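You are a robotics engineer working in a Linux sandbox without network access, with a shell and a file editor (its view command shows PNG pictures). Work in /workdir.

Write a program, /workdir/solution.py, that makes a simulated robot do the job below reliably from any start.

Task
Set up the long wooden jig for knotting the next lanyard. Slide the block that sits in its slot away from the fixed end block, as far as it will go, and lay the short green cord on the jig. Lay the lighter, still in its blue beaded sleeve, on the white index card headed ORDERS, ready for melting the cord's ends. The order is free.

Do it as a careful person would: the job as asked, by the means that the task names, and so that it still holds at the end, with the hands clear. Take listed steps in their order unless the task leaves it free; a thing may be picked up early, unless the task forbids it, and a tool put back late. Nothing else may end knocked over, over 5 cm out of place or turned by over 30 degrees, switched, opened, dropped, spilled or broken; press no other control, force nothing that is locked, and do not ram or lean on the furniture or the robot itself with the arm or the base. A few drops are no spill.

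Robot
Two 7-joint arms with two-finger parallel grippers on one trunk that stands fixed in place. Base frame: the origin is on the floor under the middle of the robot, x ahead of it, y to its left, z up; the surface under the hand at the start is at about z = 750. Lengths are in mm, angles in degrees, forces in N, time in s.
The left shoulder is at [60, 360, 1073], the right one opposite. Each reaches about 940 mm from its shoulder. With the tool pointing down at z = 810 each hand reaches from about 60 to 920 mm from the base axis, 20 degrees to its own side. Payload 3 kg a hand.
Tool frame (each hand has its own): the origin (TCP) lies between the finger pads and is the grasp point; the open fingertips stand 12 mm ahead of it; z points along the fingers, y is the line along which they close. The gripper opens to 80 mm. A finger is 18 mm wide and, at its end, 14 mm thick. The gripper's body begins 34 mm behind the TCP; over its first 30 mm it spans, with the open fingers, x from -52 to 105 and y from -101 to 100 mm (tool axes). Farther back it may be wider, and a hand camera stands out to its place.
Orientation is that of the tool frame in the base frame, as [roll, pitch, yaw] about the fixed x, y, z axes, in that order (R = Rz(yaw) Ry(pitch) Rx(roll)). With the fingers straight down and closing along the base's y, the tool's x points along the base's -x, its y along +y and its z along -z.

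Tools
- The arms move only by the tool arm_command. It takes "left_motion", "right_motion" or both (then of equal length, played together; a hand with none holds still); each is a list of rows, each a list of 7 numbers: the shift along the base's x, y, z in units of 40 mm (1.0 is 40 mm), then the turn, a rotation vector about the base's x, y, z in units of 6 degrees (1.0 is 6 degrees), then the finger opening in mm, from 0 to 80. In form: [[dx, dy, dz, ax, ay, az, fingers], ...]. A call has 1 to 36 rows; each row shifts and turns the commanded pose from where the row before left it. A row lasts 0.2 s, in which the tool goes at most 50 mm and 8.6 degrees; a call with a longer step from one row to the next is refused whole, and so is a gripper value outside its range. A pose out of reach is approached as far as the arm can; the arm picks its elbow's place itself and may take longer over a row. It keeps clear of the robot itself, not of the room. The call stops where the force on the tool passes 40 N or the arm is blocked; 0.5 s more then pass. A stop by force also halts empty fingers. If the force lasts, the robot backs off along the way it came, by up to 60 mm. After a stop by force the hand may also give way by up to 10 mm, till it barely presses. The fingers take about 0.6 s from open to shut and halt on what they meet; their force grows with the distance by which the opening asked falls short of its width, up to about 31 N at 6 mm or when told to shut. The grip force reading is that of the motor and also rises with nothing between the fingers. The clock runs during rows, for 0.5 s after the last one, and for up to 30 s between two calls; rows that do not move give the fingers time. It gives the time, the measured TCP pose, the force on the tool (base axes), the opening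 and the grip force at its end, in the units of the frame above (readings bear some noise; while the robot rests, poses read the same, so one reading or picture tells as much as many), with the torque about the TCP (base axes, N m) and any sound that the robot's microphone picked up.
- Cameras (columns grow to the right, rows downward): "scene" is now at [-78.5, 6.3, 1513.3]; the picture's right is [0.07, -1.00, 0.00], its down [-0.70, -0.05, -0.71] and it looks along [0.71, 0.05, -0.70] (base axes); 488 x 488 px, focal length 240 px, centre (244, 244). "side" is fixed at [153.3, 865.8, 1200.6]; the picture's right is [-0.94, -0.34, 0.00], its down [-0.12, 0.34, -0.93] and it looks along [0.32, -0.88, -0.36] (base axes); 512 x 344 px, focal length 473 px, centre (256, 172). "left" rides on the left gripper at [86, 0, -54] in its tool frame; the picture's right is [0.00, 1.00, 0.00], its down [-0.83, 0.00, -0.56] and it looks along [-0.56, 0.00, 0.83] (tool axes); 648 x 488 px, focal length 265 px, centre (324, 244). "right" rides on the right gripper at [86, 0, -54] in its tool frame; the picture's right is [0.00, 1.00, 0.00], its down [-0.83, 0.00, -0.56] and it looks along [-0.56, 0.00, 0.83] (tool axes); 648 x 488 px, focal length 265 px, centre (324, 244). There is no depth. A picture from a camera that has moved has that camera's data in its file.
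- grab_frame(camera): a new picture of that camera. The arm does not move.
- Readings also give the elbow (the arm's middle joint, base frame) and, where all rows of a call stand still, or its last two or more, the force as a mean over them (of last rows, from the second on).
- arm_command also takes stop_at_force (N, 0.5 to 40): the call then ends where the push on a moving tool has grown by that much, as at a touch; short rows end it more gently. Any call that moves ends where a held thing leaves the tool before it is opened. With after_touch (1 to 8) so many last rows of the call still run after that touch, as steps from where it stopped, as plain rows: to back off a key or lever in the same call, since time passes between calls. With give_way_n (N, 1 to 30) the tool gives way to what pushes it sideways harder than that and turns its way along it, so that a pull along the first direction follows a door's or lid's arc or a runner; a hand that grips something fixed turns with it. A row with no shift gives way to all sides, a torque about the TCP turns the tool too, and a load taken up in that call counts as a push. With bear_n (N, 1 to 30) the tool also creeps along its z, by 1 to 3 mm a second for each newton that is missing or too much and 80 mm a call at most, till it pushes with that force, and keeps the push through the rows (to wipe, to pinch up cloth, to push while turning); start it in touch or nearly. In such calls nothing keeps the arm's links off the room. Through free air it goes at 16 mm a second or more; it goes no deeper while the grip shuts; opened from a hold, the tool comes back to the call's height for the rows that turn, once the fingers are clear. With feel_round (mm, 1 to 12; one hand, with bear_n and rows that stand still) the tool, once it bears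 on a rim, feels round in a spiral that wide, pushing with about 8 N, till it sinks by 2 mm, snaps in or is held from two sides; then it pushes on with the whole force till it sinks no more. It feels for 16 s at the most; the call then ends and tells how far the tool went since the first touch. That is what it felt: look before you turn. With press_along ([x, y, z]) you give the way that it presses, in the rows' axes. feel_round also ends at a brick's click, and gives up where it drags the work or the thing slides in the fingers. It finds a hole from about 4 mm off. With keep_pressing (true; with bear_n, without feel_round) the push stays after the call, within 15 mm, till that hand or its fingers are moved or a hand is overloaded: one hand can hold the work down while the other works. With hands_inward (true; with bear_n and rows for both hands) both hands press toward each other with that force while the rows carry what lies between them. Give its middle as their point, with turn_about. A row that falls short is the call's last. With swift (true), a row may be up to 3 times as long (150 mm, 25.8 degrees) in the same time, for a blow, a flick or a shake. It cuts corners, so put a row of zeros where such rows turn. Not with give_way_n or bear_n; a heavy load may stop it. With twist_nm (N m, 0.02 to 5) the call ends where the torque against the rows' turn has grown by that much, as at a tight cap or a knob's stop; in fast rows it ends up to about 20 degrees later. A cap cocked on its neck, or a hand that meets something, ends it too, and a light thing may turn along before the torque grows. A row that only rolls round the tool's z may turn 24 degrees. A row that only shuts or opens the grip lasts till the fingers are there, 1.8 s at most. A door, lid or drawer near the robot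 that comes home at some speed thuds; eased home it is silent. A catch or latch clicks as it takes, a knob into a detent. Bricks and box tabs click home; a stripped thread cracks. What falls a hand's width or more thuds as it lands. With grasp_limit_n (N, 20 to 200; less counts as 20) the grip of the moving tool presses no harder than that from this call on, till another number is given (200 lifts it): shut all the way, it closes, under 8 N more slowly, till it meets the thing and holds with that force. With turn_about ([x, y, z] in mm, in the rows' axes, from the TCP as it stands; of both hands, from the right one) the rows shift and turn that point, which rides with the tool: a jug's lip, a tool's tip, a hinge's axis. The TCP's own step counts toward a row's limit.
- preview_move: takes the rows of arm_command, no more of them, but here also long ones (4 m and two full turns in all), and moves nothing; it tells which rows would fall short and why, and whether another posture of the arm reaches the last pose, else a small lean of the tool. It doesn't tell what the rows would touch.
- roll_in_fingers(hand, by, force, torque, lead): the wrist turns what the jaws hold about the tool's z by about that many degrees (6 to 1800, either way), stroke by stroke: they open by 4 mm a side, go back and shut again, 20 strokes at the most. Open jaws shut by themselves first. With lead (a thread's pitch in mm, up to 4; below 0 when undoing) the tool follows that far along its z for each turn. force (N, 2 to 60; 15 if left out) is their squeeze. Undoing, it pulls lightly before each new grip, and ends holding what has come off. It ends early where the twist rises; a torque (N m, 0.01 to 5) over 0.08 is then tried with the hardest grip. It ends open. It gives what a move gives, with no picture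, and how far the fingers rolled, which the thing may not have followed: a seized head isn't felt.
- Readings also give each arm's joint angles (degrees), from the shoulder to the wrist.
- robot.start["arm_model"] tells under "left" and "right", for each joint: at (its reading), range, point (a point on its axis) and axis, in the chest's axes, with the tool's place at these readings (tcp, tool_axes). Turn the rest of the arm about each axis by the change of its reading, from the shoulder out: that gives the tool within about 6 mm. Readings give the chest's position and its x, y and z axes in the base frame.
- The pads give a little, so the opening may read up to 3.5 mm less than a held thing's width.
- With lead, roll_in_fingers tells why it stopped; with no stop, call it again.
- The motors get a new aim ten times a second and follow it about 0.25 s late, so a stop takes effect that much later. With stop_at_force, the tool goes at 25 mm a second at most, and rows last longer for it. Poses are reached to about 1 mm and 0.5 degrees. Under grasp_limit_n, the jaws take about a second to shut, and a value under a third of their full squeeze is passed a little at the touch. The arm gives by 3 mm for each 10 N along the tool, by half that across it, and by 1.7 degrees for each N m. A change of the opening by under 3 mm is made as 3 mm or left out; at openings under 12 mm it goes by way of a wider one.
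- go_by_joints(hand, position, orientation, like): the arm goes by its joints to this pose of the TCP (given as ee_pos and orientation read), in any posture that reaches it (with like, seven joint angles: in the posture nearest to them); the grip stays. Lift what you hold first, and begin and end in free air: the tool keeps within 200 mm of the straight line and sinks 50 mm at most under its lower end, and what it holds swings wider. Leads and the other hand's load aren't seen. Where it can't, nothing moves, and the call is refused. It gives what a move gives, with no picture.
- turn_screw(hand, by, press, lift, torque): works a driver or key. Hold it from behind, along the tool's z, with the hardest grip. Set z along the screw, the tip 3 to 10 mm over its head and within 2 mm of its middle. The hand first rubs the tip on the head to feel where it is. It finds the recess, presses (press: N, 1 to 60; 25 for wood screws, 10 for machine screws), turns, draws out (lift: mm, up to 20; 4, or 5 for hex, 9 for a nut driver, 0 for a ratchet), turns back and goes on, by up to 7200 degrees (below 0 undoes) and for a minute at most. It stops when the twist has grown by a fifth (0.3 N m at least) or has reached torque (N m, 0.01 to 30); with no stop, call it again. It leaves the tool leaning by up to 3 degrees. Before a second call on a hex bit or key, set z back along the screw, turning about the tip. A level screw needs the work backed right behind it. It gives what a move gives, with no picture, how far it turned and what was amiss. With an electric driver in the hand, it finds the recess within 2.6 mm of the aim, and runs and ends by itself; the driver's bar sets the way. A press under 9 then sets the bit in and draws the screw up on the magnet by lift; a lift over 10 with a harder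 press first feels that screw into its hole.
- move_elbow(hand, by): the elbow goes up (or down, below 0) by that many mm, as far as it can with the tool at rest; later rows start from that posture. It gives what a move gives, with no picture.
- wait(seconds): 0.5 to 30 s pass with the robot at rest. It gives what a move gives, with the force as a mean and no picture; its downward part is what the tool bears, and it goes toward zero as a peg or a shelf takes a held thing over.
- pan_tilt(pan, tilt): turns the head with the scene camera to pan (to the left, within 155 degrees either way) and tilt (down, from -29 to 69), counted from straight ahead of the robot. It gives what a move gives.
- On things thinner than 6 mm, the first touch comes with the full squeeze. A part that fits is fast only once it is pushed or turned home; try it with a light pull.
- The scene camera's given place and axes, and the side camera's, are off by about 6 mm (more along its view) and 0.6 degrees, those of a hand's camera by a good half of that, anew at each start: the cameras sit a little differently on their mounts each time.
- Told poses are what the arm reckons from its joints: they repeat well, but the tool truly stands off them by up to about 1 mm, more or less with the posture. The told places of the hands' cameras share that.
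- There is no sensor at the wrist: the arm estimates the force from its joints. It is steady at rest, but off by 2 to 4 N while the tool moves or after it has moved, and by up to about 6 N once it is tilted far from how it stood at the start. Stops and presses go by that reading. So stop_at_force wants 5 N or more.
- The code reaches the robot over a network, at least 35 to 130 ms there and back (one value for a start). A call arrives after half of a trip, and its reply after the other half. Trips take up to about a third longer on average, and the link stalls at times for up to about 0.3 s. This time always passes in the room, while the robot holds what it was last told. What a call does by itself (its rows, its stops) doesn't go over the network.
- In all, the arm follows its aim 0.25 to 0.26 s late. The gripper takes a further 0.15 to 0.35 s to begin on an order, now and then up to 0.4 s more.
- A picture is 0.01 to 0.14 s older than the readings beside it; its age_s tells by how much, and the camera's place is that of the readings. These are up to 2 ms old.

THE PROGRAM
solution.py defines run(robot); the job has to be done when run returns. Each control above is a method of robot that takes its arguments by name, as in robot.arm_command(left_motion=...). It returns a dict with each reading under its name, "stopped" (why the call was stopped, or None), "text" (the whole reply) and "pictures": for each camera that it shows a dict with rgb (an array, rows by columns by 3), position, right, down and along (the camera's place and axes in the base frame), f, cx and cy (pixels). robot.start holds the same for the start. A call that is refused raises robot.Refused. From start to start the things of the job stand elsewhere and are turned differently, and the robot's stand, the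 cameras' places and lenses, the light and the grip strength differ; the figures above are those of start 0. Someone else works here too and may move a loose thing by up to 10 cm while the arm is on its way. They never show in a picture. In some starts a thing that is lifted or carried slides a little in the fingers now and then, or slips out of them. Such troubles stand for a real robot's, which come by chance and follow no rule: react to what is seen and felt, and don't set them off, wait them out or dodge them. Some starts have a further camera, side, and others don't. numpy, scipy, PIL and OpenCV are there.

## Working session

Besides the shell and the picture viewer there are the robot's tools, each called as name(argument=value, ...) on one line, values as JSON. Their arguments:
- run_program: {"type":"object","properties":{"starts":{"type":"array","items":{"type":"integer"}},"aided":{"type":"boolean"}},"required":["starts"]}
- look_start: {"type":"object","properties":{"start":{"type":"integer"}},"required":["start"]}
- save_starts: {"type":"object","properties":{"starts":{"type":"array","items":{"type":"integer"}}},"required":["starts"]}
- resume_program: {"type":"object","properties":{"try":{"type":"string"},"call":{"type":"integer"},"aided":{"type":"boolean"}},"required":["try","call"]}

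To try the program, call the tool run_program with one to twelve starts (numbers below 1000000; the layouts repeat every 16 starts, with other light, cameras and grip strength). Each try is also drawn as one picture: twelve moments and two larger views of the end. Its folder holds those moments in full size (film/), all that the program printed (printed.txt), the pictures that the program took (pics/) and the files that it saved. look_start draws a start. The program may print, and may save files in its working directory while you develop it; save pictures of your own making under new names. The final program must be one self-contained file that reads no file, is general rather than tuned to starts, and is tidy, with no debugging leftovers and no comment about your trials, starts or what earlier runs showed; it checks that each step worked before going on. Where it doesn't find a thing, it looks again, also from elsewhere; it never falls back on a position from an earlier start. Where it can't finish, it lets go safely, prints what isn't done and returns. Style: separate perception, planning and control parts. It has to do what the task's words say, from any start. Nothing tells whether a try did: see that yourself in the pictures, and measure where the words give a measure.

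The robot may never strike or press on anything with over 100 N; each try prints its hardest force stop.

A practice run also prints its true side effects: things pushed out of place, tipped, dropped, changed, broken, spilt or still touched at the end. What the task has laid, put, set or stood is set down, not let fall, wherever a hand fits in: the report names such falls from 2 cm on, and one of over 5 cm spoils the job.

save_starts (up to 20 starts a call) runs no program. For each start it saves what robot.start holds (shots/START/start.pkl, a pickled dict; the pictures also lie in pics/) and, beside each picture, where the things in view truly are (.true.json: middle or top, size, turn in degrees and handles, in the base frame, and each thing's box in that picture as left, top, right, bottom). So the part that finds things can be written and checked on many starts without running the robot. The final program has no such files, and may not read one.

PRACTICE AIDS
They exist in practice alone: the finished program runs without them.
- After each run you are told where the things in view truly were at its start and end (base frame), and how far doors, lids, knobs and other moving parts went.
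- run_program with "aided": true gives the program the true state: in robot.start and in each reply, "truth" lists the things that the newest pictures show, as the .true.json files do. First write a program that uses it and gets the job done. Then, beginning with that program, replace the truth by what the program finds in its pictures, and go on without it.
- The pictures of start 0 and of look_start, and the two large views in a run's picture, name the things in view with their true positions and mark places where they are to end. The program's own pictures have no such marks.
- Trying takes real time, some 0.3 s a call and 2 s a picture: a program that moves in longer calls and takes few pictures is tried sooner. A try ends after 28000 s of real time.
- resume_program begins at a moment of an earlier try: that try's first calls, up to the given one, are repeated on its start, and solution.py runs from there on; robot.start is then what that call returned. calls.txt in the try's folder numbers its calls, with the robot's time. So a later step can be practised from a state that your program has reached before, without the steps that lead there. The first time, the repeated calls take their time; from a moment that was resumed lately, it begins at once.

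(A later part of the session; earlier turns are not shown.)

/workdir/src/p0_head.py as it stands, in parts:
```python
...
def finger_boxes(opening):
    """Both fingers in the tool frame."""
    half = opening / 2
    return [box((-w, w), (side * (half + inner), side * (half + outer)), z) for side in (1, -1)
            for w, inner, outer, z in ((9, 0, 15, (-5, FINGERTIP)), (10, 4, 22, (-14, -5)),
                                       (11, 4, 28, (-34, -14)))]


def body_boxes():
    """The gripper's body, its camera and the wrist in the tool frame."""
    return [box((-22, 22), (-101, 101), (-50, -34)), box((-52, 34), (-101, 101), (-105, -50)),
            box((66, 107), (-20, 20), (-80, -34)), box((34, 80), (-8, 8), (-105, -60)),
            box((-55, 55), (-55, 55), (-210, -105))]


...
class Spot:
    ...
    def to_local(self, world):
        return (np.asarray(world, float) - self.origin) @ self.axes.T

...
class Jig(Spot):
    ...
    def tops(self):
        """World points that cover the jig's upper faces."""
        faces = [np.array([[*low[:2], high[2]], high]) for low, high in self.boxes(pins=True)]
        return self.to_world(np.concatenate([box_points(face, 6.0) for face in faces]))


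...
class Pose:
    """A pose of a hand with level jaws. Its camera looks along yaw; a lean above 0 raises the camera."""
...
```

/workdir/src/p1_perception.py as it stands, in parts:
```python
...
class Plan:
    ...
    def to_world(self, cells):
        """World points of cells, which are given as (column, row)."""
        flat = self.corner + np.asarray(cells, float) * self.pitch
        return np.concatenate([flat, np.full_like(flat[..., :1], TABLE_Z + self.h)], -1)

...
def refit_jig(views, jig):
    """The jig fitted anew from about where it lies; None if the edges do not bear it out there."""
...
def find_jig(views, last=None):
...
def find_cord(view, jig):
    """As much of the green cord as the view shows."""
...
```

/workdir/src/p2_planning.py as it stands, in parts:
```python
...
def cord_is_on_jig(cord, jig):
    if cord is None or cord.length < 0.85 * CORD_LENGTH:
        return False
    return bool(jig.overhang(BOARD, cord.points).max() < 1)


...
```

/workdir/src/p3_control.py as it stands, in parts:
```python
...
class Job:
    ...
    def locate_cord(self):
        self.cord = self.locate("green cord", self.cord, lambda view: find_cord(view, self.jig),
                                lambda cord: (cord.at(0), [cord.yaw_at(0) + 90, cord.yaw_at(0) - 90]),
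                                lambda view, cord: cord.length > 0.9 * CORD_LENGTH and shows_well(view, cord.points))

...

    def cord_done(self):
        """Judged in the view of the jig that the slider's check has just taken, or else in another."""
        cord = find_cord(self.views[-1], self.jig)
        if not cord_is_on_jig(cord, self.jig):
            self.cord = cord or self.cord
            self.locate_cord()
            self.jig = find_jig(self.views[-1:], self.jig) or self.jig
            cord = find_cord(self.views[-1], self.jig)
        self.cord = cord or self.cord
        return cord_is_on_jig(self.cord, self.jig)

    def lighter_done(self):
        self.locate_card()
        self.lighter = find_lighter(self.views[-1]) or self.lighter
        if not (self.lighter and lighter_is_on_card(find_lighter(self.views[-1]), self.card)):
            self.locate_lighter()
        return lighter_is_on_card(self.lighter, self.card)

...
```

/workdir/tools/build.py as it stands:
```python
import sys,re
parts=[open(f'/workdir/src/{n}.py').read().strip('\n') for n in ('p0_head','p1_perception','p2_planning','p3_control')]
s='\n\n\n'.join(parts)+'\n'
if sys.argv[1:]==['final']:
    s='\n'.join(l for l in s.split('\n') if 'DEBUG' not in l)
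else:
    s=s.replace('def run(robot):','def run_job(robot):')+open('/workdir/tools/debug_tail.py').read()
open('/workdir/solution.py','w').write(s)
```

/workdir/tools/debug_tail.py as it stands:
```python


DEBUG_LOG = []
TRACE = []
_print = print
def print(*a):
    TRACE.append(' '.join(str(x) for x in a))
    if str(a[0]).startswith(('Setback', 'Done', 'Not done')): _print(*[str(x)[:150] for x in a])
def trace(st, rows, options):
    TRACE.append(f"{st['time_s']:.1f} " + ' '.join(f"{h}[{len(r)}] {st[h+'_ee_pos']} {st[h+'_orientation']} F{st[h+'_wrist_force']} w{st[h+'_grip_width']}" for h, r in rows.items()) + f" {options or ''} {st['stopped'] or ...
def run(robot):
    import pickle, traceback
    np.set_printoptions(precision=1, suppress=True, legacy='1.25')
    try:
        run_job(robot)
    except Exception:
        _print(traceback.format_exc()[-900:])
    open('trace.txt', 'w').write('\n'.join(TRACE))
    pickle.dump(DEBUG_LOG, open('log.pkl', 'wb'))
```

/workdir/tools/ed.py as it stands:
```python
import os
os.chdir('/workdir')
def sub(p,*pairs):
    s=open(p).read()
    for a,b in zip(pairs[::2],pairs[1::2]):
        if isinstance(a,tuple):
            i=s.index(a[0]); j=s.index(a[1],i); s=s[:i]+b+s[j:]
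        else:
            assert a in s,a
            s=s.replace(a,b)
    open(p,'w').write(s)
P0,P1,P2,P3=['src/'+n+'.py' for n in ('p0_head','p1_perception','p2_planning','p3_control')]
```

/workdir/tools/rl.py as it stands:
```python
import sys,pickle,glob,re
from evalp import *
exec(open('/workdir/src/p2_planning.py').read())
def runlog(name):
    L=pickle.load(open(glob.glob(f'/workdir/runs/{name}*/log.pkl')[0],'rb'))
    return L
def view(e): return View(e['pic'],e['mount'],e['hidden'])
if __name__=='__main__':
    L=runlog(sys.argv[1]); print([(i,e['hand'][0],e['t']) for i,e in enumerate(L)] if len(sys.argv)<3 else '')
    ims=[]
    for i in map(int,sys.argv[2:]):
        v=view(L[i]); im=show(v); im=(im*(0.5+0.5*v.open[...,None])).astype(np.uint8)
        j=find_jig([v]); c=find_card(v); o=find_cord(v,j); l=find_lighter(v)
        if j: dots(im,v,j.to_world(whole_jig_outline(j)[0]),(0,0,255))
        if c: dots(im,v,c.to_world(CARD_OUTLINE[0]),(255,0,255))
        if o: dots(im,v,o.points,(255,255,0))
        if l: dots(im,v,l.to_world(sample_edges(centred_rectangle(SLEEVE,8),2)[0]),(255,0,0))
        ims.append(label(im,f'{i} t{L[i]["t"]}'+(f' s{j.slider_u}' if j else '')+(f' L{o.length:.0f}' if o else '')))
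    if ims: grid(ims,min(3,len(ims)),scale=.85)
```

View /workdir/pics/m1.png

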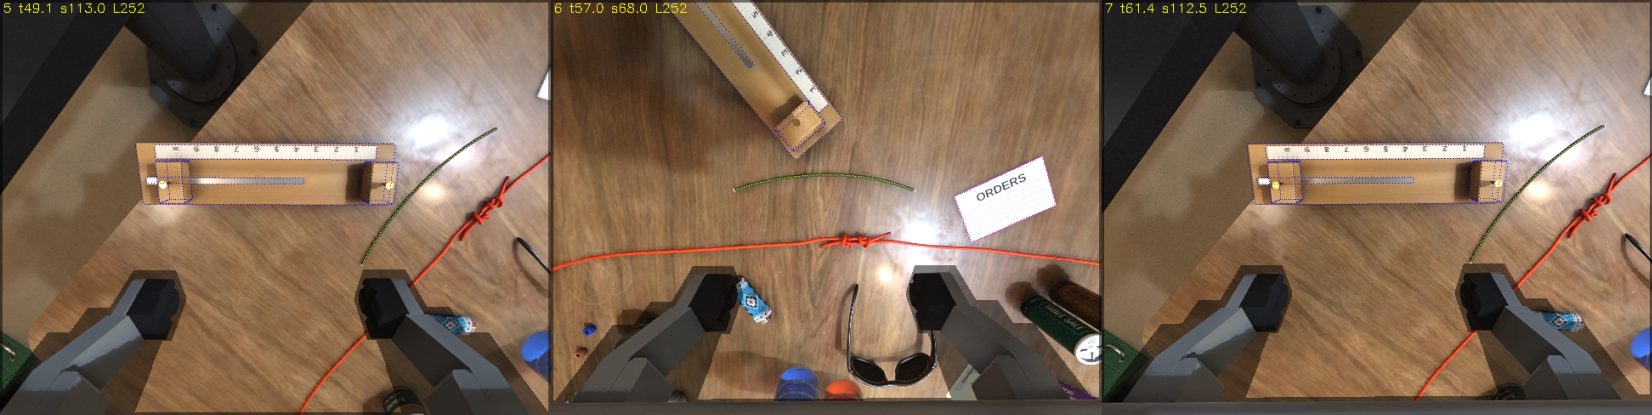

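View /workdir/pics/m.png

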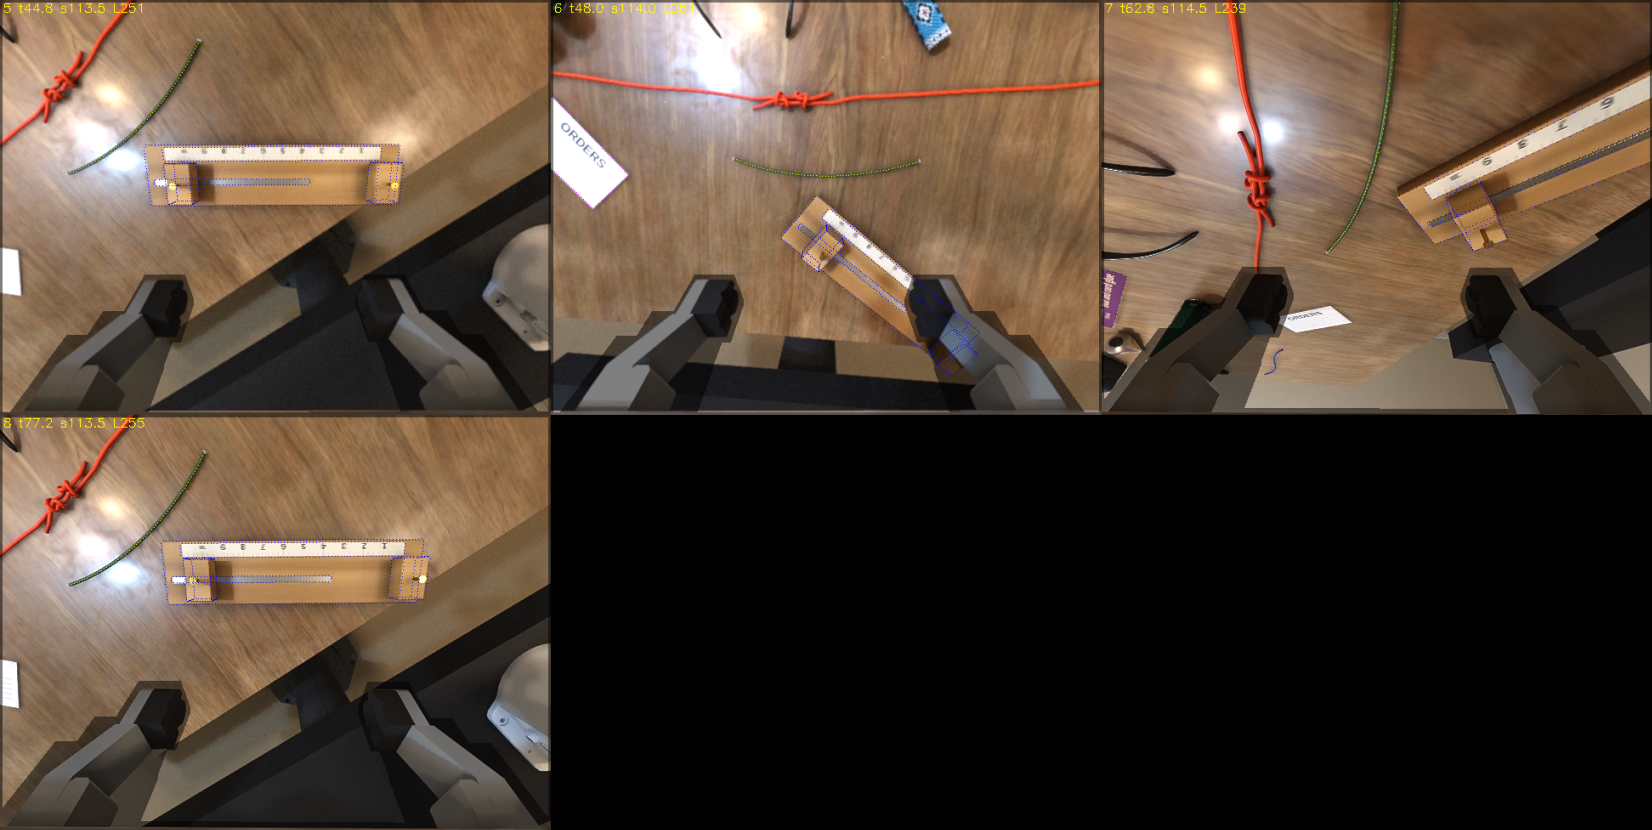

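```bash
cd /workdir/tools && python3 - <<'E'
from rl import *
L=runlog('011_start98')
last=None
for i,e in enumerate(L[:13]):
    j=find_jig([view(e)],last); print(i,e['t'],j and (round(j.x,1),round(j.y,1),round(j.yaw,1),j.slider_u)); last=j or last
    if i==6: J=j
for z in (790,777.3,763.9):
    p=Pose(np.array([577.7,-22.5,z]),110.8,-8)
    local=(J.tops-p.position)@p.axes
    print(z,[round(np.linalg.norm(local-np.clip(local,*part),axis=1).min(),1) for part in finger_boxes(30)+body_boxes()])
    k=np.linalg.norm(local-np.clip(local,*body_boxes()[0]),axis=1).argmin(); print(local[k].round(1), J.to_local(J.tops[k]).round())
pin=J.to_world([J.slider_u,8,60]); print(((pin-np.array([577.7,-22.5,777.3]))@p.axes).round(1))
E
```

```text
0 2.6 None
1 2.6 (np.float64(417.9), np.float64(-106.7), np.float64(54.9), 13.0)
2 11.2 (np.float64(419.0), np.float64(-105.9), np.float64(55.0), 12.0)
3 20.2 (np.float64(421.8), np.float64(-101.8), np.float64(55.2), 9.5)
4 20.2 (np.float64(418.9), np.float64(-105.6), np.float64(54.8), 12.0)
5 44.8 (np.float64(421.8), np.float64(-103.7), np.float64(55.0), 113.5)
6 48.0 (np.float64(422.3), np.float64(-104.4), np.float64(54.9), 114.0)
7 62.8 (np.float64(420.9), np.float64(-105.1), np.float64(54.5), 114.5)
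8 77.2 (np.float64(427.5), np.float64(-133.4), np.float64(55.7), 113.5)
9 81.1 (np.float64(427.8), np.float64(-133.9), np.float64(55.8), 114.0)
10 88.2 (np.float64(426.7), np.float64(-134.9), np.float64(55.7), 115.0)
11 105.2 None
12 122.2 (np.float64(427.3), np.float64(-133.5), np.float64(55.8), 114.0)
790 [np.float64(19.9), np.float64(32.6), np.float64(33.7), np.float64(43.1), np.float64(54.2), np.float64(59.9), np.float64(31.4), np.float64(36.3), np.float64(99.6), np.float64(105.6), np.float64(95.0)]
[-46.   85.6 -13.7] [110.   4.  60.]
777.3 [np.float64(14.8), np.float64(21.3), np.float64(28.2), np.float64(41.0), np.float64(48.2), np.float64(52.4), np.float64(20.3), np.float64(23.7), np.float64(94.0), np.float64(96.6), np.float64(82.9)]
[-22.2  82.9 -13.7] [ 99. -17.  44.]
763.9 [np.float64(16.0), np.float64(12.7), np.float64(16.1), np.float64(42.0), np.float64(45.1), np.float64(47.0), np.float64(7.3), np.float64(10.4), np.float64(89.8), np.float64(87.9), np.float64(70.3)]
[-24.1  82.9 -27. ] [ 99. -17.  44.]
[-53.3  84.5 -25.5]
```

View /workdir/runs/011_start98/film.png

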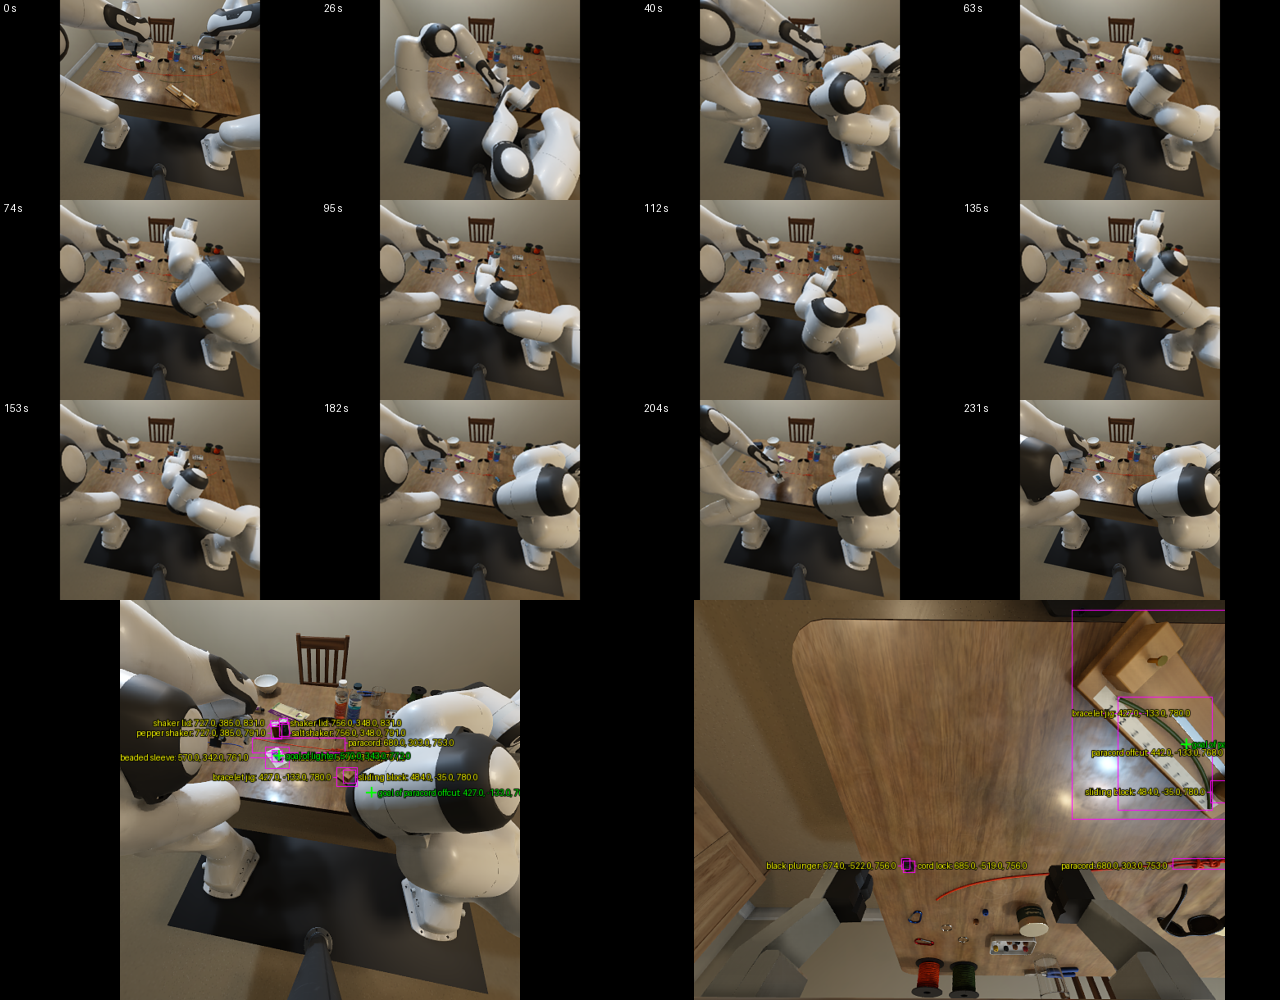

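```bash
cd /workdir/tools && python3 - <<'E'
from ed import *
sub(P3,
("    def cord_done(self):", "    def lighter_done(self):"),
'''    def cord_done(self):
        """Judged in the view of the jig that the slider's check has just taken, or else in one of the cord."""
        cord = find_cord(self.views[-1], self.jig)
        self.cord = cord or self.cord
        if cord_is_on_jig(cord, self.jig):
            return True
        self.locate_cord()
        jig = refit_jig(self.views[-1:], self.jig) or self.jig
        return cord_is_on_jig(find_cord(self.views[-1], jig), jig)

''')
E
cd /workdir && python3 tools/build.py
```

```text
(no output)
```

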